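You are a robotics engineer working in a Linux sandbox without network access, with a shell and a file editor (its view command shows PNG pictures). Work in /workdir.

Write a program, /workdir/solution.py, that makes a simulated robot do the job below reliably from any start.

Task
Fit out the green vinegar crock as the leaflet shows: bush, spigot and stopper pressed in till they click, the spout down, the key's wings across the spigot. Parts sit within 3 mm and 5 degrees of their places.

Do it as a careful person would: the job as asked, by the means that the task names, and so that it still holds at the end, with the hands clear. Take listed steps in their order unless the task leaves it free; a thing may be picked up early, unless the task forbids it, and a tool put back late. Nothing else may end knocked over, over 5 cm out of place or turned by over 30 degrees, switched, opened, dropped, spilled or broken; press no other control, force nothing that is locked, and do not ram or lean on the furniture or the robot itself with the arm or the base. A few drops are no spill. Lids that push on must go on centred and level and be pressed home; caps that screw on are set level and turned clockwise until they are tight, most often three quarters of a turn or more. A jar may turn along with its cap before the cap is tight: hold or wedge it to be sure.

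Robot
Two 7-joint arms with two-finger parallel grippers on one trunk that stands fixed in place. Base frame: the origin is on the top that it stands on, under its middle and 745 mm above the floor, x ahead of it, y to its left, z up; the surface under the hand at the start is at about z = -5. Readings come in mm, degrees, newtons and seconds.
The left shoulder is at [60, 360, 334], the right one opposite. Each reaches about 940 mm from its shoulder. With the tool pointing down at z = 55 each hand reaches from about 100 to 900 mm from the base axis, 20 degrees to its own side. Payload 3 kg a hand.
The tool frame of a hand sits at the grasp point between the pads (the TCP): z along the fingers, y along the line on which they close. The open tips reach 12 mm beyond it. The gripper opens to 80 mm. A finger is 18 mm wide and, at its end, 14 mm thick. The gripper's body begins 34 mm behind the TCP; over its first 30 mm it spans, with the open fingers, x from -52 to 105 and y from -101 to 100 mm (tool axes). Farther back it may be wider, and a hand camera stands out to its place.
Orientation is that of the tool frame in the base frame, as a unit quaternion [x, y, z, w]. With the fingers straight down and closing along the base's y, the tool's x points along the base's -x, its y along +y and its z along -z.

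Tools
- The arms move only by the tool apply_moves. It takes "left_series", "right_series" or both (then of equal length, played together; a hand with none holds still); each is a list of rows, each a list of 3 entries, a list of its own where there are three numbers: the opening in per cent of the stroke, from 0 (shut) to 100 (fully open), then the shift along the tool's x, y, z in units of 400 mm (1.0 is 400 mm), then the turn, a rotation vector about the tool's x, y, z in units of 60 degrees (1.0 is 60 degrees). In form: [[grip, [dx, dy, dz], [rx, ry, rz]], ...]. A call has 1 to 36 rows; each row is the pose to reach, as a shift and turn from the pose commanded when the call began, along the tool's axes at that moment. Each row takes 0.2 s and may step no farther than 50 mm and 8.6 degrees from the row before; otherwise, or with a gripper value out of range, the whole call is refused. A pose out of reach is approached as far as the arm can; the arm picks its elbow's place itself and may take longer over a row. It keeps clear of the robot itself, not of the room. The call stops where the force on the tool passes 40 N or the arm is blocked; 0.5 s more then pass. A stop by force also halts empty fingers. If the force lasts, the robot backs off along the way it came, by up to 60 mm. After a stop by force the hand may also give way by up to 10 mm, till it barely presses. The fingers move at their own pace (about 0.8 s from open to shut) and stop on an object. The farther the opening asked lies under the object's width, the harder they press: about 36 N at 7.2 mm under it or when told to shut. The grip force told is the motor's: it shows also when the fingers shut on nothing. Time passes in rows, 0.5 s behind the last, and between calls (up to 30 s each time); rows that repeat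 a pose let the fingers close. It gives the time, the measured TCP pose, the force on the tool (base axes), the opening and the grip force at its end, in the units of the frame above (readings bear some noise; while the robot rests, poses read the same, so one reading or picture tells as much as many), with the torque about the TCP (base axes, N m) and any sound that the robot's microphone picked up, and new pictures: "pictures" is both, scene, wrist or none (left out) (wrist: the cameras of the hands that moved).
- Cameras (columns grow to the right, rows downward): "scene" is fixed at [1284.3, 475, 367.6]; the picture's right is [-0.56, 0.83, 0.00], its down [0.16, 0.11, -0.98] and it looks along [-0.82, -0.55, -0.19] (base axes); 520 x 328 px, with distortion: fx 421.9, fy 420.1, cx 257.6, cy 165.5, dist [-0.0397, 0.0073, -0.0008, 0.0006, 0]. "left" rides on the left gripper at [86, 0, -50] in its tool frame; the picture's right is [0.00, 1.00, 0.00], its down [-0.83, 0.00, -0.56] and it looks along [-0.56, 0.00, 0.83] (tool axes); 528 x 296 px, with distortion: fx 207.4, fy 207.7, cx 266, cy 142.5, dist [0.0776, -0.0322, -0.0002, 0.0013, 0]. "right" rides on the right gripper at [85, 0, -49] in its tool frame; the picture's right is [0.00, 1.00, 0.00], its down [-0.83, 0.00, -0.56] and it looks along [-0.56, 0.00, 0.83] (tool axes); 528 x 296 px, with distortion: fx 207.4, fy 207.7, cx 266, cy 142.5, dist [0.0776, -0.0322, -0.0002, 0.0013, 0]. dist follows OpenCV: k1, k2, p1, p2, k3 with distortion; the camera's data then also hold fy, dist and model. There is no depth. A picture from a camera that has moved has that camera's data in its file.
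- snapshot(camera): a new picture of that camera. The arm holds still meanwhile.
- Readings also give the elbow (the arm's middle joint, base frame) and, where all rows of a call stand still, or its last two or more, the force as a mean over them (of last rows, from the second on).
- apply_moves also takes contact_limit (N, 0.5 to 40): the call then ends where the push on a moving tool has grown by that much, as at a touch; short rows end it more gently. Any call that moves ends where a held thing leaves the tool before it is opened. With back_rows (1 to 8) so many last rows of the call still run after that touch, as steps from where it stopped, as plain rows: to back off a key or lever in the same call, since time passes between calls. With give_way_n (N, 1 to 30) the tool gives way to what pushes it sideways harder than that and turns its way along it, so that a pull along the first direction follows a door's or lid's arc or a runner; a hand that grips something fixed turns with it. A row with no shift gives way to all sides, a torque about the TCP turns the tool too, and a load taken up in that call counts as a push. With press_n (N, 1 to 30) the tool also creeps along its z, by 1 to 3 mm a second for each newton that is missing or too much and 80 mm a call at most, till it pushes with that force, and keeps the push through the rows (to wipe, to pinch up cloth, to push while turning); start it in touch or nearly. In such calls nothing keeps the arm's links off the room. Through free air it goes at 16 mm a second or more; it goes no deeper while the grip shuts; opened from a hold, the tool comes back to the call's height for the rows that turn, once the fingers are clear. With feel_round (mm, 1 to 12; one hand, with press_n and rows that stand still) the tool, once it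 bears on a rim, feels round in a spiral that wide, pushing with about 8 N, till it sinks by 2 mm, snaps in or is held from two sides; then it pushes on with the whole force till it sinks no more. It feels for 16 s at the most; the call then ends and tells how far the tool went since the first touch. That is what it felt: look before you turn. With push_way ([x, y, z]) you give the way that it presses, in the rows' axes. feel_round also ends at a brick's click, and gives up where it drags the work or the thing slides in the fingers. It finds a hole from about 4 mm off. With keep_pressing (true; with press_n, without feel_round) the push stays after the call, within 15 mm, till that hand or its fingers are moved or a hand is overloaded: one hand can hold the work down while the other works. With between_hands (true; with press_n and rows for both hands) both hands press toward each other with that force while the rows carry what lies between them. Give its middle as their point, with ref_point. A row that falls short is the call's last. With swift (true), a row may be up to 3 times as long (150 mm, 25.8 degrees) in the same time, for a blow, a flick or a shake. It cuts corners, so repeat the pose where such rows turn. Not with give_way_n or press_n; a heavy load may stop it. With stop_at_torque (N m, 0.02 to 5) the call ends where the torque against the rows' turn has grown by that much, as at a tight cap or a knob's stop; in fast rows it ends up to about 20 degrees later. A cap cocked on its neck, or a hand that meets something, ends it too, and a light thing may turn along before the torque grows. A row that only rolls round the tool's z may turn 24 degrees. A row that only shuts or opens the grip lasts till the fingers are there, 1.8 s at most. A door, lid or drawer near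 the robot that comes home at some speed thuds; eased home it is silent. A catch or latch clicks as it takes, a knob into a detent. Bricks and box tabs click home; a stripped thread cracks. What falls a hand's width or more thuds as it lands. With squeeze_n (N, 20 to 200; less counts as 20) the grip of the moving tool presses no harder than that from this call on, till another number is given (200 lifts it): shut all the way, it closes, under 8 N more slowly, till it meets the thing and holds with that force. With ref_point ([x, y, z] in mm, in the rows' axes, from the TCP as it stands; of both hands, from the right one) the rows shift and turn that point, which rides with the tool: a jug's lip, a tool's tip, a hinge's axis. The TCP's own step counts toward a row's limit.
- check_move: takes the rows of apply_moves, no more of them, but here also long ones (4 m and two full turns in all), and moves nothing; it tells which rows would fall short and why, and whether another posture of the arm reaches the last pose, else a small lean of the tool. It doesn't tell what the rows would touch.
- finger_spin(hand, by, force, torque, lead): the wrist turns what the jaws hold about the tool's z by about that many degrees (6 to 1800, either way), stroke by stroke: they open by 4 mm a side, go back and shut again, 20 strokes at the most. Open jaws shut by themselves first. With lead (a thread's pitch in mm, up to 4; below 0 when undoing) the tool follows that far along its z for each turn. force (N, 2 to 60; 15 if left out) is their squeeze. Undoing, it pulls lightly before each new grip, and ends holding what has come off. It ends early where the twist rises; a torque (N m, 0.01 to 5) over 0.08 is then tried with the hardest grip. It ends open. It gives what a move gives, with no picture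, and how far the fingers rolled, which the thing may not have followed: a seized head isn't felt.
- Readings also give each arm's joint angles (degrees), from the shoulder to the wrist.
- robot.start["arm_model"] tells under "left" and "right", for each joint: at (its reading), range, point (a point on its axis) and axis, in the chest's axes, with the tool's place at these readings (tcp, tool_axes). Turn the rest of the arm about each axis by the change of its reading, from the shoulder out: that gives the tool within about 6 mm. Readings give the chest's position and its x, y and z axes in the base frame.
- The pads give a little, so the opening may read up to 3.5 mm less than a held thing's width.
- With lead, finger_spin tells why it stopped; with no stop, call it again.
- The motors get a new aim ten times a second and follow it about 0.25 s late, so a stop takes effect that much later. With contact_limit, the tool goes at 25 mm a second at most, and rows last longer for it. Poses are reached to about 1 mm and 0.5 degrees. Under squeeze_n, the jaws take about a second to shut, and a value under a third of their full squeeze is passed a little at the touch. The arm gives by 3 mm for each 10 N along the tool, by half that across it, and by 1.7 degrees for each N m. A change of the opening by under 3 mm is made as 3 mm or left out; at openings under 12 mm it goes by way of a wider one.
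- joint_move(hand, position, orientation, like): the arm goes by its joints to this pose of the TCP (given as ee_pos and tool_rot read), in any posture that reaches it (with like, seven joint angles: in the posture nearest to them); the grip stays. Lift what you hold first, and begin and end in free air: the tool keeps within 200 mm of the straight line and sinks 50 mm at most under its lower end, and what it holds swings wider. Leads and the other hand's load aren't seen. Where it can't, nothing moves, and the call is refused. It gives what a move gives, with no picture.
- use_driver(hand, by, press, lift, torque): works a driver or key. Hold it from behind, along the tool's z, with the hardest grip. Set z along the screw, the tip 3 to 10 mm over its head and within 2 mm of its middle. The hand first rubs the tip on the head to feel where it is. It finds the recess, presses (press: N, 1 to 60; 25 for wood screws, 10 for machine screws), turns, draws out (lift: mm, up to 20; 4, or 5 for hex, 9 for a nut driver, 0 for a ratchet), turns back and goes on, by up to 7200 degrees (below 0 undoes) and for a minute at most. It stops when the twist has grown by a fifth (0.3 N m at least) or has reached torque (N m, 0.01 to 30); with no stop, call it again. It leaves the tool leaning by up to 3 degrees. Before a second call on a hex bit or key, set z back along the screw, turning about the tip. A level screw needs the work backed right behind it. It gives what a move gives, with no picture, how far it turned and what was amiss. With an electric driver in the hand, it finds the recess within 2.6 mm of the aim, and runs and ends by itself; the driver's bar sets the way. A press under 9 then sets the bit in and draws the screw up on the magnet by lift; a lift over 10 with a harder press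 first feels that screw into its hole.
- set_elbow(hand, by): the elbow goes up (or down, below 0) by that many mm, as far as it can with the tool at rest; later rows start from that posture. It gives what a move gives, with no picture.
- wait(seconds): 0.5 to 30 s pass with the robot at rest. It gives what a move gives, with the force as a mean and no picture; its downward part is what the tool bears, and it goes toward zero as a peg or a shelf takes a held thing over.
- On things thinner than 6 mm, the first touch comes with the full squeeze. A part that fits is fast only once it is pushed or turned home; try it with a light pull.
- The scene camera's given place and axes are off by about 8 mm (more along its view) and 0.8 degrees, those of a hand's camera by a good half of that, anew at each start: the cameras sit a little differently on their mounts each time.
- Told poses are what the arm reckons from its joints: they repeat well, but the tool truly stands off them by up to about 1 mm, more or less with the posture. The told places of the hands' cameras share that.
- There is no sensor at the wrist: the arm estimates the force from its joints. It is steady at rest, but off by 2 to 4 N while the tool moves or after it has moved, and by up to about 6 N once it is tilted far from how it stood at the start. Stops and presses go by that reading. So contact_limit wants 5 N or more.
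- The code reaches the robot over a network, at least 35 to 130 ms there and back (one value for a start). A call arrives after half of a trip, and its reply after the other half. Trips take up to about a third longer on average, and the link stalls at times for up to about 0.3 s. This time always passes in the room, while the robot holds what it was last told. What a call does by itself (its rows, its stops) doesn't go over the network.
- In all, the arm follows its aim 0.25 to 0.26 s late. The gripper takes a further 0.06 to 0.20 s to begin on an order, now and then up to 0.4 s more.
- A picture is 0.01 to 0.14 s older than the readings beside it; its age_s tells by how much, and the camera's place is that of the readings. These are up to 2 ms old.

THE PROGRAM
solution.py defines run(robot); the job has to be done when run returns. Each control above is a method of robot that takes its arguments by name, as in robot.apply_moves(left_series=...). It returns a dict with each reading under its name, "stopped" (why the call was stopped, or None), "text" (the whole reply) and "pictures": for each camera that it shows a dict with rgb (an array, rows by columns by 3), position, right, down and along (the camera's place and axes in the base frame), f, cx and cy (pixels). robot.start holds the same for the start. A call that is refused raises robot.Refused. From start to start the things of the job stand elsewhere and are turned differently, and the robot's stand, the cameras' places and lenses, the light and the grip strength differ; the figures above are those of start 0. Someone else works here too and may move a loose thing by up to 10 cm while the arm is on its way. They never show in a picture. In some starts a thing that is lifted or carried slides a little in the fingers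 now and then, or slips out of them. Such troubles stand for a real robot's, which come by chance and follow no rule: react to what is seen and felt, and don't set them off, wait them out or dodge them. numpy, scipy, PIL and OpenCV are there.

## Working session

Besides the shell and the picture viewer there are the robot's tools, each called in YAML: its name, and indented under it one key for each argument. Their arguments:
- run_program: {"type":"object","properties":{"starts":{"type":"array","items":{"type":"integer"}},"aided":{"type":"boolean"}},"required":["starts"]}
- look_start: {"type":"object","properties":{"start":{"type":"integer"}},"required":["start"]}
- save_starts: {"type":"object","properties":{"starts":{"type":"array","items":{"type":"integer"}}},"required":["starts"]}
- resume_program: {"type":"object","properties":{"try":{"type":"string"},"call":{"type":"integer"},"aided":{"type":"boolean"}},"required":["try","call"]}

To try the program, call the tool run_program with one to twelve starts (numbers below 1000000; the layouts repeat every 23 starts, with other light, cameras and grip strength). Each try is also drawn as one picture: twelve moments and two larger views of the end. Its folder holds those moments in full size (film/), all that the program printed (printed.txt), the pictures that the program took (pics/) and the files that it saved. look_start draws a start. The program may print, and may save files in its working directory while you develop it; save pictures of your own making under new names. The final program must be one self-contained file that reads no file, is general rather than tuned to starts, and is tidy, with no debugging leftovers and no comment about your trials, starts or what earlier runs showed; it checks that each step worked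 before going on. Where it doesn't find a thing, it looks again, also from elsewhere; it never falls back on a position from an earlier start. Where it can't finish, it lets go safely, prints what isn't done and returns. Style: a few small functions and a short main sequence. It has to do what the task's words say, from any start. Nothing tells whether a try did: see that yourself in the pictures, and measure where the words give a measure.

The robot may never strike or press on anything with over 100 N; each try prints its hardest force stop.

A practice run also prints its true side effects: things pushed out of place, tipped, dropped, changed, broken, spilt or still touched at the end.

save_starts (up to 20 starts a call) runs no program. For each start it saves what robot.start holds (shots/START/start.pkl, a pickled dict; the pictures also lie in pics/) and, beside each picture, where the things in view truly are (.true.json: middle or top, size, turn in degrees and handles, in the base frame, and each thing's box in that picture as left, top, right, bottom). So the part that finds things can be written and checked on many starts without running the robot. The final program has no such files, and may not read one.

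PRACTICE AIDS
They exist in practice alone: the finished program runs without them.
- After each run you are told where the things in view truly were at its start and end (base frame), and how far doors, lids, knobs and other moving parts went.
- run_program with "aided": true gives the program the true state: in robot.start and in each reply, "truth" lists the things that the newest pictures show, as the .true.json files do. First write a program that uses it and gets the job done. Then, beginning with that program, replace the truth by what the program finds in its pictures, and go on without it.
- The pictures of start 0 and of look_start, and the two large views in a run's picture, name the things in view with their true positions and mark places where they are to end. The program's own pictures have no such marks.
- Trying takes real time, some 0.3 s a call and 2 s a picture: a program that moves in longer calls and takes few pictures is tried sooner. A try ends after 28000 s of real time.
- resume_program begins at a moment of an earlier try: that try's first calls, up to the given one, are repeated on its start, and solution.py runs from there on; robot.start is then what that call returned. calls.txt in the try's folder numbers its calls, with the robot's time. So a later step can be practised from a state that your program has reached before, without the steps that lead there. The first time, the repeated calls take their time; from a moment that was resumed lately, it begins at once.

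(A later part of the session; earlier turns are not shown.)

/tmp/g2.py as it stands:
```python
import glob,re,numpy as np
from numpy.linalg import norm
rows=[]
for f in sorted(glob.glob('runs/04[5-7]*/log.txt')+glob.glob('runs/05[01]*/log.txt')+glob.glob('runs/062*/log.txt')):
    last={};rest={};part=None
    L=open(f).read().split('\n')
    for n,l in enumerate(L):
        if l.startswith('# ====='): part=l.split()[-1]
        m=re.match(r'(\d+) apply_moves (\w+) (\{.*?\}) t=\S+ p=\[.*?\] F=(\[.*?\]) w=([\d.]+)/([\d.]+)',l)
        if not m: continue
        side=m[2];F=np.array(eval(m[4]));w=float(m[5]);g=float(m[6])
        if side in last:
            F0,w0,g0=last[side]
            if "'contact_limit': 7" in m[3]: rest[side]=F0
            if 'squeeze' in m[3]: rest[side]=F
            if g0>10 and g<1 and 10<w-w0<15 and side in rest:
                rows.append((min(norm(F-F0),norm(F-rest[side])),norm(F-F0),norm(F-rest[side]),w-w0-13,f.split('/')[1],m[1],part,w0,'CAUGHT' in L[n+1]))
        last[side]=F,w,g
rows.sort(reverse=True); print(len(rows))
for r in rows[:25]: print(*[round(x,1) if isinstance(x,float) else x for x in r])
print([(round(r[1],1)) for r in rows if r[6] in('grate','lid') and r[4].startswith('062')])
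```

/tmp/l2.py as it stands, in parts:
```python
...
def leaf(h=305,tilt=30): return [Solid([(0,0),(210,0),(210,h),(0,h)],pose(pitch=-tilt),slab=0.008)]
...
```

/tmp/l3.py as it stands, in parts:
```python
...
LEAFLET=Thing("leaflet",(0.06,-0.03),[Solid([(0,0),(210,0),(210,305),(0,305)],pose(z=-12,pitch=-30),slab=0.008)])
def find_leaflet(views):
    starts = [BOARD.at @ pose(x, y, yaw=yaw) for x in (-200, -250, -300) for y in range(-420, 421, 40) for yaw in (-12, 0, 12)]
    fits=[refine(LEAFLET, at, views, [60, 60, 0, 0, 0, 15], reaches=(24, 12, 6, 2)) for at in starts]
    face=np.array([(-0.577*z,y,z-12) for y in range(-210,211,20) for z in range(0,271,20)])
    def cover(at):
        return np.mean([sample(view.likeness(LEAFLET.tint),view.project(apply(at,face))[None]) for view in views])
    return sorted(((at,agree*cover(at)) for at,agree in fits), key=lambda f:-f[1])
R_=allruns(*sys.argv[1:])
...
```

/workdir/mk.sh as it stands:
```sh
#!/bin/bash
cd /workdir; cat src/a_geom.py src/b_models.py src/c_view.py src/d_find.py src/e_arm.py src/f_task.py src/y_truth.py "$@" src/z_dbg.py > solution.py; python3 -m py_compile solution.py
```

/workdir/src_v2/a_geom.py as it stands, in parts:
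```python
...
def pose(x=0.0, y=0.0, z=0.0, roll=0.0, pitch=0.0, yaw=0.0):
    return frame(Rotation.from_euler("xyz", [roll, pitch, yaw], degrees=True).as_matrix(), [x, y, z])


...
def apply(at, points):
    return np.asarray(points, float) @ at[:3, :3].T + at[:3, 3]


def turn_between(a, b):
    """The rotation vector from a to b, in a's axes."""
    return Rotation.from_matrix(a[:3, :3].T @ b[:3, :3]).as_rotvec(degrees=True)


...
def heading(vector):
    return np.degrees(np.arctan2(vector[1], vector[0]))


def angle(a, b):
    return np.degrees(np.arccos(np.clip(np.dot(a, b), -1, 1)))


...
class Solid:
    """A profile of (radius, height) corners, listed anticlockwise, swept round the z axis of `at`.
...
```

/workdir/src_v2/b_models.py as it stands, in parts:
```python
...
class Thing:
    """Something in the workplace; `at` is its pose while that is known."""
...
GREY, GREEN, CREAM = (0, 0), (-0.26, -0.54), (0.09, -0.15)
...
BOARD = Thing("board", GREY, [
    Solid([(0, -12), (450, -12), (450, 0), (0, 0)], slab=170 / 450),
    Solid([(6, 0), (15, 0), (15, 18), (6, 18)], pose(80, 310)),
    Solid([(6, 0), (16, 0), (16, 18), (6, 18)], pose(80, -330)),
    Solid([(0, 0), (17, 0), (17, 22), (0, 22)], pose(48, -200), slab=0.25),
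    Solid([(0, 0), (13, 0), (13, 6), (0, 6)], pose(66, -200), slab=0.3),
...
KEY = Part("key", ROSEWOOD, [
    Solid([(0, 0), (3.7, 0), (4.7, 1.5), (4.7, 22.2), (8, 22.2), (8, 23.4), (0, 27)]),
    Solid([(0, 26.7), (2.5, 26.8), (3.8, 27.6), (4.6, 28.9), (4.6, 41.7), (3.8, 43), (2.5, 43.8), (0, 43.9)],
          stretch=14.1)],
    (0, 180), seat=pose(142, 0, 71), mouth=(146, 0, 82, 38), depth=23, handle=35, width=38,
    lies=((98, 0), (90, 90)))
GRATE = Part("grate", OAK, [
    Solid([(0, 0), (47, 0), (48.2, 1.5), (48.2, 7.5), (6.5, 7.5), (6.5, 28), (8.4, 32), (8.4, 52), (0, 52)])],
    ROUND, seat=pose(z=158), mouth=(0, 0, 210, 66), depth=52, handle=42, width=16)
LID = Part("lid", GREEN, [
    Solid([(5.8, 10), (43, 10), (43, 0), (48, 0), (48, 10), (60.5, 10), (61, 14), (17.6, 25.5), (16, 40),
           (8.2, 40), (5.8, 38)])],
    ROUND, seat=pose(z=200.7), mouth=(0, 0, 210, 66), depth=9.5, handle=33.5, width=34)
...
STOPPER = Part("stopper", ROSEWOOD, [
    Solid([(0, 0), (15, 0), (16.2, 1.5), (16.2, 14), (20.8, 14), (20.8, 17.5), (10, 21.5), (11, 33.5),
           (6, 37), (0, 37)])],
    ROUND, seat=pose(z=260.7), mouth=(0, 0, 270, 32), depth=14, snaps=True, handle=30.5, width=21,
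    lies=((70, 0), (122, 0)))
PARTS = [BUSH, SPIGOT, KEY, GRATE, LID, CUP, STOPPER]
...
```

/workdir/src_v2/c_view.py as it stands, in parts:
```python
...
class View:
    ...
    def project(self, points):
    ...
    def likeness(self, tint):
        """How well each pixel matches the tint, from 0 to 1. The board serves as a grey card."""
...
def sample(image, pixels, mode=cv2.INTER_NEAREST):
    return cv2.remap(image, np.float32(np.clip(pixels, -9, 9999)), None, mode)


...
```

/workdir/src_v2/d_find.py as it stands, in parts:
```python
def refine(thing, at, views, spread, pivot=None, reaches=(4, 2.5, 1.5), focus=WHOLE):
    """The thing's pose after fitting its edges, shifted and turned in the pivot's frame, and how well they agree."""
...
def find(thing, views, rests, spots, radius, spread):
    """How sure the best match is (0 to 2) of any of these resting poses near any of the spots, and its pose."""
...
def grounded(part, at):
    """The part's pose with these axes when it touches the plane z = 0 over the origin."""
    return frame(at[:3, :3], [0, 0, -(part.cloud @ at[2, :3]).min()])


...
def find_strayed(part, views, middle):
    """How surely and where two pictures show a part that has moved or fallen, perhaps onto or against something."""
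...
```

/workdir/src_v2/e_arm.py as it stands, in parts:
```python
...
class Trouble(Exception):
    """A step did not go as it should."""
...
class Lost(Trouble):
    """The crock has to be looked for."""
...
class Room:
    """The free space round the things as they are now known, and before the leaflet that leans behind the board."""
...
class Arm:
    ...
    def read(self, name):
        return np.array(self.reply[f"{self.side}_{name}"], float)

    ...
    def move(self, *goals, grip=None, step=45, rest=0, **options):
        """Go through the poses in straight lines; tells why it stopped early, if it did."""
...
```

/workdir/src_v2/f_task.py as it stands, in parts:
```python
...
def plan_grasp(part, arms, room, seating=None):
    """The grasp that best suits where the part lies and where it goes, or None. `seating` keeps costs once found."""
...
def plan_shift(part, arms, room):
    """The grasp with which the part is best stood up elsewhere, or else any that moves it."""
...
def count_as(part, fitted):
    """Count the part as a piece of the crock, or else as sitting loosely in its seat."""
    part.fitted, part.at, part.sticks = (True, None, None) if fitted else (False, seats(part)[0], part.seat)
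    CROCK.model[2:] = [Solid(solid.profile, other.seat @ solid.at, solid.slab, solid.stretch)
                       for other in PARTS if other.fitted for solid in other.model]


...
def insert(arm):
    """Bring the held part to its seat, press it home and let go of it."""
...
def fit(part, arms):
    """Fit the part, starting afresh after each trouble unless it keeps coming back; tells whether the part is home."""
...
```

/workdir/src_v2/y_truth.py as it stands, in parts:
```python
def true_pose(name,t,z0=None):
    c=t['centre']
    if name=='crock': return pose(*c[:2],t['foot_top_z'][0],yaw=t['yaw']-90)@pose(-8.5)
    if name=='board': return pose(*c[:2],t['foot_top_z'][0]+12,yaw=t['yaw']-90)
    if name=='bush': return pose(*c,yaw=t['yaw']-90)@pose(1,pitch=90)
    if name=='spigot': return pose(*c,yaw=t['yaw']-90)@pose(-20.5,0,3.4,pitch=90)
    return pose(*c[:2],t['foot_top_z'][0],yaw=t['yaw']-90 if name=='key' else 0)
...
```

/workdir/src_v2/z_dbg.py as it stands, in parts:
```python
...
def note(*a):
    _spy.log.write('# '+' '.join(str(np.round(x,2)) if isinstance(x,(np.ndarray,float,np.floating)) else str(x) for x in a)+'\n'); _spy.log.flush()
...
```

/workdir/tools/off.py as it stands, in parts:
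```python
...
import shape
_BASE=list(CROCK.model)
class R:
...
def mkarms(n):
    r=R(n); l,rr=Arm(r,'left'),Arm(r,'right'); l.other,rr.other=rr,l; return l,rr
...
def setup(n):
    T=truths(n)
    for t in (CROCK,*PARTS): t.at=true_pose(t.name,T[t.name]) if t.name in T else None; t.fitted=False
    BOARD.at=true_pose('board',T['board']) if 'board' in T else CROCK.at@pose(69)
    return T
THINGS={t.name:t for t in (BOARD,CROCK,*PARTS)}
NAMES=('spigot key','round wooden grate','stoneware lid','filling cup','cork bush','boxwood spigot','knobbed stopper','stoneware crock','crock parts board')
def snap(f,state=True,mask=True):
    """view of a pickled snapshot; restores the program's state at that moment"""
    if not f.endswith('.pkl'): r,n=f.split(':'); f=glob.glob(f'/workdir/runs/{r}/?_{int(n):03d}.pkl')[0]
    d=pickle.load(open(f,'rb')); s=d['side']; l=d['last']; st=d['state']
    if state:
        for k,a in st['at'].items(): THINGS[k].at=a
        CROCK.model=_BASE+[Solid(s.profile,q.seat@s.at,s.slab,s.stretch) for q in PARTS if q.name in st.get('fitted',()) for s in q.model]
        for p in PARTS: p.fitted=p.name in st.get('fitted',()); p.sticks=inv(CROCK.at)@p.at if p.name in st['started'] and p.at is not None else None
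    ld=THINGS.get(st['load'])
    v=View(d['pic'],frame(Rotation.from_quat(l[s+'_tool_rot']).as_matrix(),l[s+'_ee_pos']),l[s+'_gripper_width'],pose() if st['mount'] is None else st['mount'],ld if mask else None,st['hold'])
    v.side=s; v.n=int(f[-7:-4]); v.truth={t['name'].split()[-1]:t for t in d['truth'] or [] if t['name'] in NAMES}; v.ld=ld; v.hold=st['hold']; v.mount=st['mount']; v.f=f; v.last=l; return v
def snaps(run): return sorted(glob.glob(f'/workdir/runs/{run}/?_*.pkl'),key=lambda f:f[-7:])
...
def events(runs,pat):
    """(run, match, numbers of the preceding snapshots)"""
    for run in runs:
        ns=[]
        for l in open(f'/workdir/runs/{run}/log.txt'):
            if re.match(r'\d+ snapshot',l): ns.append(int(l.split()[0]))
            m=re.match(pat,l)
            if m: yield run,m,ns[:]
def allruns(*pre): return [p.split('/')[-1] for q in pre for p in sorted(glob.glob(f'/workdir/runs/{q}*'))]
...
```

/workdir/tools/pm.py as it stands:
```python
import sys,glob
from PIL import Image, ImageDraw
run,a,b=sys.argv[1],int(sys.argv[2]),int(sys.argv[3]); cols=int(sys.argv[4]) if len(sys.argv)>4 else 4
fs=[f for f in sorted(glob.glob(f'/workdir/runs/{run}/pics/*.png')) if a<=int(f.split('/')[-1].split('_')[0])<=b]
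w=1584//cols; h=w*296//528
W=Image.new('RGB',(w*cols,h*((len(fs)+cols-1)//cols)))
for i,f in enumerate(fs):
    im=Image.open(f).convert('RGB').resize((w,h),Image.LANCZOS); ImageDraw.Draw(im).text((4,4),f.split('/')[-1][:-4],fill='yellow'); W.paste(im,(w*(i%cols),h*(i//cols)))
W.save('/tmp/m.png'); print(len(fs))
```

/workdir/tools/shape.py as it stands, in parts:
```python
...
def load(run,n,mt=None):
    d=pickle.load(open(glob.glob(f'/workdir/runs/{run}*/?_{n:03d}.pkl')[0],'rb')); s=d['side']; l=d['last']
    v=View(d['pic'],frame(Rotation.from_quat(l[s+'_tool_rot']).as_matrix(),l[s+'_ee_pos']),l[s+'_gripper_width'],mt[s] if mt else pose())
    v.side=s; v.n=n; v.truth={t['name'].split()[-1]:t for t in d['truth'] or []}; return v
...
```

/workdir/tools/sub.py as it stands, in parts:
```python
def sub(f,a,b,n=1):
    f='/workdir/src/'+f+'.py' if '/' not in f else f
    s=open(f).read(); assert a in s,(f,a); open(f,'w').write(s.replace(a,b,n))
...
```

```bash
cd /workdir && python3 - <<'E'
s=open('/tmp/l3.py').read()
a=s.index('def find_leaflet'); b=s.index('R_=')
s=s[:a]+'''def find_leaflet(views):
    rests = [pose(z=BOARD.at[2, 3], yaw=heading(BOARD.at[:3, 0]) + yaw) for yaw in range(-30, 31, 5)]
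    spots = apply(BOARD.at, [(-240, y, 0) for y in range(-400, 401, 80)])[:, :2]
    sure, at = find(LEAFLET, views, rests, spots, 70, [30, 30, 0, 0, 0, 5])
    at,agree=refine(LEAFLET, at, views, [60, 60, 0, 0, 0, 15], reaches=(24, 12, 6, 2))
    return [(at,agree),(pose(),sure)]
'''+s[b:]
open('/tmp/l4.py','w').write(s)
E
(python3 /tmp/l4.py 062 046 > /tmp/a.txt & python3 /tmp/l4.py 051 047 > /tmp/b.txt; wait); cat /tmp/a.txt /tmp/b.txt | sed 's/bad \([0-9.]*\) \[.*\]/sure \1/'
```

```text
062_start81 [-3.  2. -0.] 0.3 0.57 1 sure 1.51 15.1
062_start82 [-0.  2. -0.] 1.1 0.51 1 sure 1.66 17.0
062_start85 [ 2. -1.  0.] -0.5 0.54 1 sure 1.53 13.0
062_start86 [-1.  2. -0.] 0.2 0.59 1 sure 1.57 12.7
062_start87 [-126. -684.    0.] -6.9 0.34 0 sure 0.34 14.2
062_start88 [ 3. -4.  1.] 0.2 0.53 1 sure 2.01 14.1
062_start89 [-0. -2.  0.] -0.3 0.6 1 sure 1.71 17.4
062_start90 [-1. -3.  0.] 0.1 0.38 1 sure 2.16 13.7
062_start91 [-1.  0.  1.] -0.3 0.86 1 sure 1.57 15.0
062_start92 [ 1.  1. -0.] 0.5 0.55 1 sure 1.3 13.5
062_start93 [-0.  1.  1.] -0.4 0.82 1 sure 1.67 13.4
062_start94 [ 1. -0.  0.] 0.2 0.54 1 sure 1.33 14.6
046_start30 [-0.  1.  0.] -0.2 0.62 1 sure 1.8 16.6
046_start42 [ 0. -0. -0.] 0.3 0.51 1 sure 1.98 13.9
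046_start48 [1. 2. 0.] 0.0 0.53 1 sure 1.43 13.9
046_start49 [-0.  2.  0.] 0.7 0.84 1 sure 1.38 13.3
046_start50 [-1. -1. -0.] -0.3 0.52 1 sure 1.76 13.8
046_start51 [ 2. -0.  0.] 0.0 0.57 1 sure 1.54 13.9
046_start52 [-1. -0.  0.] 0.2 0.65 1 sure 1.4 12.2
046_start53 [ 2. -0.  0.] -0.4 0.72 1 sure 1.82 12.0
051_start42 [ 0. -0. -0.] 0.4 0.58 1 sure 1.96 15.6
051_start54 [ 2. -1.  0.] 0.1 0.6 1 sure 1.55 13.3
051_start56 [-1. -1.  0.] 0.1 0.83 1 sure 1.75 13.2
051_start62 [-0. -2.  0.] -0.1 0.58 1 sure 1.57 15.6
051_start64 [-3.  0.  0.] -0.3 0.79 1 sure 1.44 14.1
051_start66 [ 1. -1.  0.] -0.3 0.61 1 sure 1.68 13.4
051_start67 [-1. -2.  0.] -0.5 0.62 1 sure 1.97 13.3
051_start68 [-0.  2.  1.] -0.3 0.72 1 sure 1.77 17.2
051_start69 [1. 4. 1.] 0.8 0.71 1 sure 1.59 14.2
051_start70 [-3.  1.  1.] 0.4 0.54 1 sure 1.56 12.7
051_start71 [   5. -206.    1.] 2.7 0.24 0 sure 0.24 18.7
051_start72 [ 3. -2.  0.] 0.1 0.46 1 sure 1.63 13.1
047_start54 [ 2. -1.  0.] 0.1 0.6 1 sure 1.55 13.6
047_start55 [  26. -323.    1.] -6.3 0.41 0 sure 0.41 18.0
047_start56 [-1. -1.  0.] 0.1 0.81 1 sure 1.73 12.4
047_start57 [1. 1. 1.] 0.3 0.53 1 sure 1.56 13.8
047_start58 [-1.  3. -0.] 0.3 0.55 1 sure 1.58 14.3
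047_start59 [-2.  1.  0.] 0.7 0.73 1 sure 1.54 17.0
047_start60 [-1. -3.  0.] -0.5 0.8 1 sure 1.75 11.9
047_start61 [-4.  5.  0.] 0.3 0.46 1 sure 1.57 13.2
047_start62 [-0. -2.  0.] -0.1 0.53 1 sure 1.59 16.0
047_start63 [ 1. -3.  1.] -0.7 0.48 1 sure 1.55 13.0
047_start64 [-129. -684.    0.] -8.5 0.26 0 sure 0.26 12.3
047_start65 [3. 3. 0.] 0.5 0.67 1 sure 1.96 14.6
```

```bash
cd /workdir && diff -rq src src_v2; cat tools/sub.py; cat > /tmp/e1.py <<'E'
import sys; sys.path.insert(0,'/workdir/tools')
from sub import sub
import os; os.chdir('/workdir')
E
sed -i 's/rows.append((min(norm(F-F0),norm(F-rest\[side\])),/rows.append((norm(F-rest[side])-norm(F0-rest[side]),/' /tmp/g2.py; python3 /tmp/g2.py | head -14
```

```text
def sub(f,a,b,n=1):
    f='/workdir/src/'+f+'.py' if '/' not in f else f
    s=open(f).read(); assert a in s,(f,a); open(f,'w').write(s.replace(a,b,n))
def swap(f,start,end,new):
    f='/workdir/src/'+f+'.py' if '/' not in f else f
    s=open(f).read(); a=s.index(start); b=s.index(end,a+1) if end else len(s); open(f,'w').write(s[:a]+new+s[b:])
647
3.6 9.7 6.8 0.2 045_start42 165 bush 10.9 False
3.3 3.3 3.3 0.0 045_start45 141 spigot 11.5 False
3.2 4.3 7.5 -0.1 047_start58 108 bush 11.3 False
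3.0 4.3 5.1 -0.1 046_start53 186 spigot 11.2 False
2.7 2.9 4.6 0.0 050_start54 502 lid 34.3 False
2.5 3.1 3.0 -0.0 047_start61 111 bush 10.9 False
2.5 3.5 3.8 0.0 062_start88 337 lid 34.6 False
2.3 2.4 4.2 0.0 062_start87 407 lid 33.0 False
2.2 3.2 4.4 0.1 047_start60 110 bush 10.5 False
2.2 2.8 3.8 0.3 046_start48 373 lid 34.6 False
2.0 6.0 5.6 -0.1 062_start90 260 spigot 11.4 False
1.6 2.9 5.0 0.0 047_start63 104 bush 10.7 False
1.6 4.5 4.6 -0.1 045_start41 169 spigot 10.7 False
```

```bash
cd /workdir && diff -rq src src_v2; cat > /tmp/e1.py <<'E'
import sys; sys.path.insert(0,'/workdir/tools')
from sub import sub
sub('b_models','''GREY, GREEN, CREAM = (0, 0), (-0.26, -0.54), (0.09, -0.15)''','''GREY, GREEN, CREAM, PAPER = (0, 0), (-0.26, -0.54), (0.09, -0.15), (0.06, -0.03)''')
sub('b_models','''CROCK = Thing("crock"''','''LEAFLET = Thing("leaflet", PAPER, [Solid([(0, 0), (210, 0), (210, 305), (0, 305)], pose(z=-12, pitch=-30), slab=0.008)])
SHEET = apply(LEAFLET.model[0].at, np.mgrid[:1, -210:211:15, 5:306:15].reshape(3, -1).T)    # points all over its face
CROCK = Thing("crock"''')
sub('d_find','''def find_crock(views):''','''def find_leaflet(views):
    """The pose of the leaflet, which leans somewhere behind the board."""
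    fits = []
    for x, y, yaw in itertools.product((-200, -250, -300), range(-440, 441, 40), (-12, 0, 12)):
        at, agree = refine(LEAFLET, BOARD.at @ pose(x, y, yaw=yaw), views, [60, 60, 0, 0, 0, 15], reaches=(24, 12, 6, 2))
        paper = [sample(view.likeness(PAPER), view.project(apply(at, SHEET))[None]) for view in views]
        fits.append((agree * np.mean(paper), at))
    sure, at = max(fits, key=lambda fit: fit[0])
    note("leaflet", sure, (inv(BOARD.at) @ at)[:2, 3])
    if sure < 0.05:
        raise Lost("the leaflet is not in sight")
    return at


def find_crock(views):''')
sub('e_arm','''    """The free space round the things as they are now known, and before the leaflet that leans behind the board."""''','''    """The free space round the things as they are now known."""''')
sub('e_arm','''        if BOARD.at is not None:
            clouds.append(apply(BOARD.at, [(-180 - 0.56 * z, y, z) for y in range(-20, 601, 20)
                                           for z in range(10, 271, 20)]))
''','''        if LEAFLET.at is not None:
            clouds.append(apply(LEAFLET.at @ pose(10), 1.06 * SHEET))       # with a margin all round
''')
sub('f_task','''    CROCK.at = find_crock(views)
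''','''    CROCK.at = find_crock(views)
    LEAFLET.at = find_leaflet(views) if LEAFLET.at is None else LEAFLET.at
''')
sub('f_task','''    handle = part.handle + (min''','''    if part is GRATE:       # its slim knob can wedge in a pad's groove if it lies along it
        lean = np.copysign(max(abs(lean), 15), lean)
    handle = part.handle + (min''')
sub('f_task','''    arm.move(grip=wide, rest=4)
    for waits in range(25):
        here, away = arm.tool, pose(*np.multiply(out, 12)) @ arm.tool
        if arm.read("gripper_width") > arm.grip - 0.55 or waits > 15:
''','''    force = norm(arm.felt)
    arm.move(grip=wide, rest=4)
    for waits in range(25):
        here, away = arm.tool, pose(*np.multiply(out, 12)) @ arm.tool
        if (arm.read("gripper_width") > arm.grip - 0.55 and norm(arm.felt) < force + 4) or waits > 15:
''')
sub('f_task','''        felt = arm.read("wrist_force") - arm.rest_force
        missing, sideways = force + felt @ way, felt - (felt @ way) * way
''','''        missing, sideways = force + arm.felt @ way, arm.felt - (arm.felt @ way) * way
''')
sub('e_arm','''    @property
    def tool(self):''','''    @property
    def felt(self):
        return self.read("wrist_force") - self.rest_force

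    @property
    def tool(self):''')
sub('f_task','''        raise Trouble(f"no hand can take the {part.name} as it lies")''','''        part.spot, part.at = part.at[:3, 3], None
        raise Trouble(f"no hand can take the {part.name} as it lies")''')
E
python3 /tmp/e1.py && ./mk.sh && cat > /tmp/l5.py <<'E'
exec(open('/workdir/tools/off.py').read())
import time
N=[]; note=lambda *a: N.append(a)
for run in allruns(*sys.argv[1:]):
    try:
        ns=next(events([run],'# CHECK survey'))[2]
        V=[snap(f'{run}:{n}') for n in (ns[3],ns[7],ns[8])]
    except Exception: continue
    L=None
    for v in V:
        for t in pickle.load(open(v.f,'rb'))['truth'] or []:
            if t['name']=='leaflet': L=t
    if L is None: continue
    at=pose(*L['centre'][:2],L['foot_top_z'][0]+12,yaw=L['yaw']-90)@pose(95)
    t=time.time(); F=find_leaflet(V[:2]); t=time.time()-t
    print(run,(inv(at)@F)[:3,3].round(),turn_between(at,F)[2].round(1),round(N[-1][1],2),round(t,1),flush=True)
E
(python3 /tmp/l5.py 062 046 045 032 > /tmp/a.txt & python3 /tmp/l5.py 051 047 043 > /tmp/b.txt; wait); cat /tmp/a.txt /tmp/b.txt | paste - - 
```

```text
leaflet 0.2779282 [-214.6   264.31]	leaflet 0.3088572 [-274.4   226.68]Traceback (most recent call last):
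  File "/tmp/l5.py", line 16, in <module>
    print(run,(inv(at)@F)[:3,3].round(),turn_between(at,F)[2].round(1),round(N[-1][1],2),round(t,1),flush=True)
                                                                             ~^^^^
IndexError: list index out of range
Traceback (most recent call last):
  File "/tmp/l5.py", line 16, in <module>
    print(run,(inv(at)@F)[:3,3].round(),turn_between(at,F)[2].round(1),round(N[-1][1],2),round(t,1),flush=True)
                                                                             ~^^^^
IndexError: list index out of range
```

```bash
cd /workdir && grep -c LEAFLET src/*.py | tr '\n' ' '; sed -i 's/^N=\[\]; note=/N=[]; shape.note=/' /tmp/l5.py; (python3 /tmp/l5.py 062 046 045 032 > /tmp/a.txt & python3 /tmp/l5.py 051 047 043 > /tmp/b.txt; wait); cat /tmp/a.txt /tmp/b.txt | paste - - 
```

```text
src/a_geom.py:0 src/b_models.py:2 src/c_view.py:0 src/d_find.py:1 src/e_arm.py:2 src/f_task.py:1 src/y_truth.py:0 src/z_dbg.py:0 062_start81 [-3.  0. -4.] 0.9 0.28 6.0	062_start82 [1. 1. 0.] 1.0 0.31 6.1
062_start85 [ 4. -1.  2.] -0.1 0.21 5.5	062_start86 [2. 1. 0.] -0.3 0.33 5.8
062_start87 [-1.  0.  0.] -0.6 0.28 5.2	062_start88 [ 5. -5.  3.] 0.3 0.16 5.5
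062_start89 [ 1. -2.  4.] 0.4 0.18 5.3	062_start90 [ 7. -1. -1.] 1.7 0.15 5.7
062_start91 [-1.  0.  2.] -0.2 0.25 5.7	062_start92 [ 3.  0. -1.] 0.6 0.19 5.5
062_start93 [ 1. -1.  3.] -0.3 0.33 5.3	062_start94 [ 2. -1.  2.] 0.3 0.25 5.2
046_start30 [-1.  0. -1.] 0.2 0.22 6.2	046_start42 [ 1. -1.  1.] 0.3 0.31 5.4
046_start48 [ 2. -1.  4.] -0.0 0.29 5.7	046_start49 [0. 0. 5.] 0.8 0.32 5.8
046_start50 [ 0. -2.  1.] -0.3 0.25 5.5	046_start51 [ 3. -1.  3.] 0.4 0.24 5.4
046_start52 [-1. -1. -1.] -0.2 0.3 5.4	046_start53 [ 2. -1.  0.] -0.4 0.37 5.5
045_start26 [-1.  2. -0.] 0.6 0.29 5.5	045_start38 [-1.  1. -2.] 0.8 0.27 5.4
045_start41 [1. 2. 1.] -0.0 0.32 5.6	045_start42 [ 1. -1.  1.] 0.3 0.31 5.5
045_start44 [-10.  -5.   5.] -2.8 0.13 5.3	045_start45 [-1. -6.  1.] -1.1 0.22 5.5
045_start47 [ 2. -2.  2.] -0.6 0.34 5.3	045_start48 [ 2. -1.  4.] -0.0 0.28 5.9
032_start25 [-1. -0.  3.] 0.1 0.23 5.5	032_start27 [ 2. -3.  2.] -0.4 0.34 5.7
032_start29 [-2. -0.  1.] 0.4 0.2 5.3	032_start30 [ 3. -1. -1.] 0.2 0.19 5.4
032_start31 [ 2.  4. -2.] 0.0 0.21 5.5	032_start34 [ 0. -1.  1.] 0.0 0.28 5.4
032_start38 [-2.  3. -1.] -0.1 0.26 5.8	032_start39 [9. 0. 4.] 0.3 0.2 5.3
032_start40 [-1.  2.  0.] 0.4 0.36 6.0	032_start42 [ 3. -1.  4.] 0.5 0.25 5.6
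051_start42 [ 1. -1.  1.] 0.4 0.31 5.4	051_start54 [ 3. -1.  3.] 0.4 0.28 5.5
051_start56 [-1. -1.  0.] 0.1 0.41 5.6	051_start62 [ 1. -2.  0.] -0.2 0.25 5.5
051_start64 [-2. -1.  1.] -0.3 0.29 5.4	051_start66 [ 2. -1.  1.] -0.4 0.31 5.4
051_start67 [ 0. -3.  0.] -0.7 0.28 5.4	051_start68 [ 0.  3. -1.] -0.4 0.33 5.9
051_start69 [3. 3. 3.] 0.9 0.23 5.7	051_start70 [ 0. -1.  0.] 0.3 0.28 5.4
051_start71 [ 2. -1.  2.] -0.3 0.39 5.4	051_start72 [ 5. -2. -0.] -0.1 0.17 5.3
047_start54 [ 3. -1.  3.] 0.4 0.28 6.2	047_start55 [ 2. -1.  1.] -0.3 0.35 5.9
047_start56 [-1. -1.  0.] 0.1 0.41 5.6	047_start57 [2. 1. 0.] 0.2 0.25 5.6
047_start58 [1. 0. 2.] 0.3 0.26 5.7	047_start59 [-2.  5. -3.] 0.2 0.31 5.4
047_start60 [-1. -3.  1.] -0.3 0.38 5.4	047_start61 [-0.  3. -0.] 0.5 0.25 5.6
047_start62 [ 1. -2.  0.] -0.2 0.25 5.0	047_start63 [ 1. -4.  6.] -0.8 0.31 5.2
047_start64 [-2. -0.  0.] -0.4 0.29 5.3	047_start65 [4. 2. 1.] 0.4 0.32 5.7
043_start26 [-1.  2.  0.] 0.5 0.31 5.5	043_start35 [-0.  1.  4.] 0.6 0.36 5.5
043_start36 [-1. -0.  1.] 0.3 0.25 5.2	043_start37 [-2. -2.  1.] -0.4 0.33 5.5
043_start38 [-2.  4. -1.] -0.0 0.29 5.7	043_start41 [0. 2. 2.] -0.1 0.32 5.8
043_start42 [ 2. -1.  3.] 0.5 0.26 5.4	043_start43 [-1. -3.  3.] -0.3 0.26 5.5
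043_start44 [ 5. -3.  7.] 0.5 0.1 5.6	043_start45 [-1. -6.  3.] -1.0 0.23 5.5
```

```bash
cd /workdir && python3 - <<'E'
import sys; sys.path.insert(0,'/workdir/tools')
from sub import sub
sub('e_arm','LEAFLET.at @ pose(10), 1.06','LEAFLET.at @ pose(15), 1.06')
sub('z_dbg','for t in (BOARD,CROCK,*PARTS)}','for t in (BOARD,LEAFLET,CROCK,*PARTS)}')
E
cat > /tmp/l6.py <<'E'
exec(open('/workdir/tools/off.py').read())
out={}
for run in allruns('062','051','047','046','045','043','032','02'):
    n=int(run.split('start')[1])%23
    if n in out: continue
    T={}
    for f in snaps(run)[:12]:
        for t in pickle.load(open(f,'rb'))['truth'] or []: T.setdefault(t['name'],t)
    if 'leaflet' in T and 'stoneware crock' in T:
        L=T['leaflet']; B=true_pose('crock',T['stoneware crock'])@pose(69)
        out[n]=inv(B)@pose(*L['centre'][:2],L['foot_top_z'][0]+12,yaw=L['yaw']-90)@pose(95)
print(sorted(out)); pickle.dump(out,open('/workdir/tools/leaf.pkl','wb'))
print([(n,out[n][:2,3].round().tolist()) for n in sorted(out)])
E
python3 /tmp/l6.py
python3 - <<'E'
s=open('/workdir/tools/off.py').read()
s=s.replace("""else CROCK.at@pose(69)
""","""else CROCK.at@pose(69)
    LEAFLET.at=BOARD.at@_LEAF[n%23]
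""").replace("_BASE=list","_LEAF=pickle.load(open('/workdir/tools/leaf.pkl','rb'))\n_BASE=list").replace("for t in (BOARD,CROCK,*PARTS)}","for t in (BOARD,LEAFLET,CROCK,*PARTS)}")
s=s.replace("""        CROCK.model=_BASE+""","""        if 'leaflet' not in st['at'] and BOARD.at is not None: LEAFLET.at=BOARD.at@_LEAF[int(f.split('start')[1].split('/')[0])%23]
        CROCK.model=_BASE+""")
open('/workdir/tools/off.py','w').write(s)
E
cat > /tmp/l7.py <<'E'
exec(open('/workdir/tools/off.py').read())
N=[]; shape.note=lambda *a: N.append(a)
for n in range(int(sys.argv[1]),23,2):
    setup(n); arms=mkarms(n); CROCK.model[2:]=[]; out=[]
    for p in PARTS:
        p.sticks=None
    for p in PARTS:
        if p in (KEY,GRATE,LID,STOPPER):
            if p.at is None: out.append(f'{p.name} unseen')
            else:
                g=plan_grasp(p,arms,Room(p)); out.append(f"{p.name} {N[-1][1]:.0f} "+(f"{g.arm.side[0]}{angle(g.at[:3,2],[0,0,-1]):.0f}" if g else 'NONE'))
        count_as(p,True)
    print(n,' | '.join(out),flush=True)
E
(python3 /tmp/l7.py 0 > /tmp/a.txt & python3 /tmp/l7.py 1 > /tmp/b.txt; wait); sort -n /tmp/a.txt /tmp/b.txt
```

```text
[0, 1, 2, 3, 4, 5, 6, 7, 8, 9, 10, 11, 12, 13, 14, 15, 16, 17, 18, 19, 20, 21, 22]
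[(0, [-220.0, 256.0]), (1, [-247.0, 285.0]), (2, [-195.0, 251.0]), (3, [-239.0, 229.0]), (4, [-270.0, 251.0]), (5, [-248.0, 323.0]), (6, [-246.0, 279.0]), (7, [-224.0, 256.0]), (8, [-217.0, 337.0]), (9, [-230.0, 316.0]), (10, [-218.0, 247.0]), (11, [-211.0, 284.0]), (12, [-214.0, 262.0]), (13, [-210.0, 325.0]), (14, [-238.0, 234.0]), (15, [-231.0, 230.0]), (16, [-214.0, 343.0]), (17, [-207.0, 274.0]), (18, [-198.0, 320.0]), (19, [-278.0, 224.0]), (20, [-245.0, 270.0]), (21, [-277.0, 272.0]), (22, [-240.0, 255.0])]
0 key 251 l15 | grate 197 r25 | lid 86 l5 | stopper 146 l5
1 key 250 l15 | grate 149 r15 | lid 83 l5 | stopper 148 l25
2 key 268 l10 | grate 199 r25 | lid 76 l0 | stopper 181 l40
3 key 263 l15 | grate 218 l15 | lid 81 l5 | stopper 120 l10
4 key 271 l35 | grate 190 l15 | lid 68 l0 | stopper 137 l20
5 key 286 l15 | grate unseen | lid 95 l10 | stopper 135 l20
6 key 274 l15 | grate 180 l15 | lid 69 l0 | stopper 112 l10
7 key 251 l15 | grate 207 l15 | lid 70 l0 | stopper 109 l5
8 key 270 l15 | grate 187 l15 | lid 77 l0 | stopper 147 l10
9 key 264 l10 | grate 142 r15 | lid 86 l0 | stopper 115 l5
10 key 259 r5 | grate 149 r15 | lid 89 r0 | stopper 136 l0
11 key 259 l10 | grate 179 l15 | lid 75 l0 | stopper 115 l5
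12 key 253 l15 | grate 163 r15 | lid 82 l0 | stopper 166 r30
13 key 246 l15 | grate 147 r15 | lid 81 l0 | stopper 228 l5
14 key 262 r15 | grate 145 r15 | lid 86 r0 | stopper 112 r10
15 key 255 l15 | grate 179 l15 | lid 78 l0 | stopper 119 l10
16 key 258 l15 | grate 246 l25 | lid 79 l0 | stopper 126 l15
17 key 278 r15 | grate 145 r15 | lid 97 r0 | stopper 124 r15
18 key 258 r15 | grate 169 r15 | lid 91 r0 | stopper 163 r30
19 key inf NONE | grate 279 l20 | lid 69 l0 | stopper 144 l30
20 key 263 l15 | grate 164 l15 | lid 74 l0 | stopper 114 l5
21 key 260 l10 | grate 175 l15 | lid 76 l0 | stopper 150 l30
22 key 250 l15 | grate 148 r15 | lid 80 l0 | stopper 131 l5
```

```bash
cd /workdir && grep -c "slipped out" runs/0{43,45,46,47,51,52,62,65}*/printed.txt | grep -v ':0' | sed 's/runs.//; s/.printed.txt//' | tr '\n' ' '; echo; cat runs/0{43,45,46,47,51,52,62,65}*/printed.txt | grep "slipped out" | sed 's/.*: //' | sort | uniq -c; ls -d runs/0{43,45,46,47,51,52,62,65}* | wc -l; ./lg 062_start86 | tail -22 | cut -c1-150
cat > /tmp/l8.py <<'E'
exec(open('/workdir/tools/off.py').read())
N=[]; shape.note=lambda *a: N.append(a)
# where slipped parts came to lie
for run in allruns('032','043','045','046','047','051','062'):
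    pend=None
    for l in open(f'/workdir/runs/{run}/log.txt'):
        if m:=re.match(r'# TROUBLE the (\w+) slipped',l): pend=m[1]
        if m:=re.match(r'(\d+) snapshot',l): last=int(m[1])
        if pend and l.startswith(f'# CHECK search {pend}'):
            v=snap(f'{run}:{last}'); t=v.truth.get(pend)
            if t: p=apply(inv(CROCK.at),t['centre']); print(run,pend,p.round(),'r',round(norm(p[:2])),'tilt',t['tilt'])
            pend=None
E
python3 /tmp/l8.py
```

```text
043_start26:1 043_start38:1 043_start41:3 043_start44:2 045_start26:6 045_start44:3 045_start45:1 046_start48:1 047_start58:1 051_start66:1 051_start68:2 051_start71:2 052_start76:1 052_start77:1 052_start81:2 062_start86:1 062_start87:1 062_start91:1 065_start101:2 065_start96:1 
      1 the bush slipped out of the fingers
      4 the cup slipped out of the fingers
      5 the grate slipped out of the fingers
     10 the key slipped out of the fingers
      3 the lid slipped out of the fingers
     10 the spigot slipped out of the fingers
      1 the stopper slipped out of the fingers
86
401 right {} t=715.1 p=[460.2, -69.8, 238.6] F=[2.6, -1.0, 2.5] w=0.0/33.4 q=[14, 4, 22, 126, 0, 62, 27] heard: thud | stopped in row 6: the held thin
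# TROUBLE the stopper slipped out of the fingers
# travel right 1 0 0.8 (80, (0, 0, 0, 0, 0, 0, 0))
# travel left 1 0 0.8 (80, (0, 0, 0, 0, 0, 0, 0))
# find stopper 1.49
# stereo 0.78 1.47
# search stopper err [2.3 1.8 0.4] tilt 68
# cost inf
# TROUBLE no hand can take the stopper as it lies
# travel left 1 0 0.8 (80, (0, 0, 0, 0, 0, 0, 0))
# cost inf
# TROUBLE no hand can take the stopper as it lies
# cost inf
# TROUBLE no hand can take the stopper as it lies
# cost inf
# TROUBLE no hand can take the stopper as it lies
# cost inf
# TROUBLE no hand can take the stopper as it lies
# cost inf
# TROUBLE no hand can take the stopper as it lies
# cost inf
# TROUBLE no hand can take the stopper as it lies
032_start27 lid [ 41. 355.  20.] r 357 tilt 0
043_start26 key [173. 219.  18.] r 279 tilt 90
043_start38 spigot [159. 158.  17.] r 224 tilt 90
043_start41 spigot [ 224. -181.   12.] r 288 tilt 87
043_start41 spigot [ 190. -172.   12.] r 256 tilt 87
043_start41 spigot [ 151. -120.   12.] r 193 tilt 87
043_start44 key [215. 161.  23.] r 269 tilt 0
043_start44 grate [ -29. -227.   26.] r 229 tilt 0
045_start26 spigot [136. 208.  29.] r 248 tilt 90
045_start26 key [173. 390.   8.] r 426 tilt 98
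045_start26 key [219. 383.   8.] r 442 tilt 98
045_start26 key [155. 388.   8.] r 418 tilt 98
045_start26 key [115. 386.   8.] r 403 tilt 98
045_start26 grate [-106. -323.   26.] r 340 tilt 0
045_start44 bush [ 165. -200.   15.] r 259 tilt 90
045_start44 key [219. 277.  22.] r 353 tilt 0
045_start44 grate [ -64. -271.   26.] r 278 tilt 0
045_start45 lid [ 61. 332.  20.] r 337 tilt 0
046_start48 cup [  55. -293.   33.] r 298 tilt 0
047_start58 key [231. 273.  22.] r 358 tilt 0
051_start66 grate [  27. -205.   26.] r 206 tilt 0
051_start68 key [213. 327.  21.] r 390 tilt 0
051_start68 grate [ 148. -429.   26.] r 454 tilt 0
051_start71 cup [  55. -295.   32.] r 301 tilt 0
051_start71 cup [  56. -296.   32.] r 301 tilt 0
062_start86 stopper [-61.  82.  21.] r 102 tilt 68
062_start87 spigot [137. 211.  28.] r 251 tilt 90
```

```bash
cd /workdir && cat > /tmp/l9.py <<'E'
exec(open('/workdir/tools/off.py').read())
N=[]; shape.note=lambda *a: N.append(a)
import time
arms=mkarms(17)
ns=next(events(['062_start86'],'# TROUBLE no hand'))[2]
v=[snap(f'062_start86:{n}') for n in ns[-2:]]
STOPPER.strayed=True
sure,STOPPER.at=find_strayed(STOPPER,v,np.array(v[0].truth['stopper']['centre']))
def show(g): return g and (g.arm.side,g.proper,round(g.width),round(angle((STOPPER.at@g.at)[:3,2],[0,0,-1])))
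if sys.argv[1]=='0': print(sure,apply(inv(CROCK.at),apply(STOPPER.at,STOPPER.middle)).round(), show(plan_grasp(STOPPER,arms,Room(STOPPER))), show(plan_shift(STOPPER,arms,Room(STOPPER))))
rng=np.random.default_rng(int(sys.argv[1]))
for r in (80,100,120,150)[int(sys.argv[1])::2]:
    out=''
    t=time.time()
    for b in range(0,360,20):
        for k in range(2):
            g=grounded(STOPPER,pose(pitch=70,yaw=rng.uniform(0,360))); g=pose(*-apply(g,STOPPER.middle)[:2])@g
            STOPPER.at=CROCK.at@pose(yaw=b)@pose(r)@g
            out+='S' if plan_shift(STOPPER,arms,Room(STOPPER)) else '.'
        out+=' '
    print(r,out,round(time.time()-t),flush=True)
E
(python3 /tmp/l9.py 0 > /tmp/a.txt & python3 /tmp/l9.py 1 > /tmp/b.txt; wait); cat /tmp/a.txt /tmp/b.txt
```

```text
1.45861 [-59.  84.  21.] None None
80 .. .. .. .. .. .. .. .. .. .. .. .. .. .. .. .. .. ..  7
120 .. .. SS SS SS SS SS .. .. .. .. .. .S SS SS SS SS .S  15
100 .. S. .. .S SS SS .. .. .. .. .. .. S. S. .S .. .. ..  9
150 .. SS SS SS SS SS SS .. .. .. .. .. SS SS SS SS SS SS  32
```

```bash
cd /workdir && ls runs/065_start101/pics | grep png | sed 's/.png//; s/_left/l/; s/_right/r/' | tr '\n' ' ' | cut -c1-1100; python3 tools/pm.py 065_start101 100 250 5
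```

```text
000l 000r 000_scene 003l 006l 008l 009l 013r 015r 018r 019r 027l 037r 039r 046r 051r 053r 057r 061r 071l 076r 078r 082r 134r 136r 185r 187r 191r 194r 200l 205r 207r 211r 239r 241r 244r 247r 262l 264l 273r 275r 278r 281r 289l 293r 295r 299r 330r 332r 335r 339r 346l 368l 370l 372l 373l 377r 379r 381r 382r 387l 395r 397r 402r 407r 409r 414r 416r 419r 423r 436r 438r 444r 446r 449r 452r 464r 466r 473r 475r 481r 483r 489r 491r 494r 497r 509r 511r 517r 519r 522r 525r 537r 539r 553r 555r 558r 561r 573r 576r 581r 583r 586r 589r 602r 604r 613l 615l 618l 621l 629r 634l 636l 639l 665l 667l 687l 689l 692l 695l 701r 705l 707l 710l 748l 750l 766r 768r 771r 774r 780r 782r 785r 793r 795r 804l 806l 809l 812l 818l 820l 823l 830l 832l 842r 844r 847r 850r 856r 858r 861r 871r 873r 881l 883l 886l 889l 894l 896l 901l 920l 922l 
14
```

View /tmp/m.png

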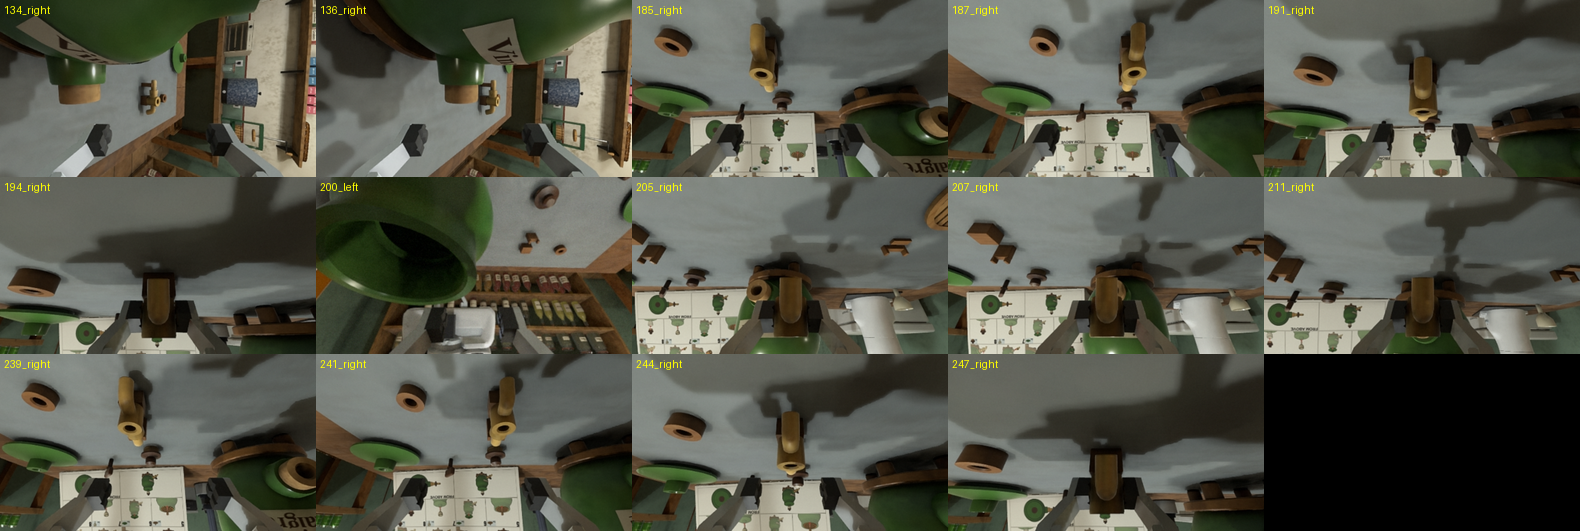

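```bash
cd /workdir && ./mk.sh
```

```text
(no output)
```

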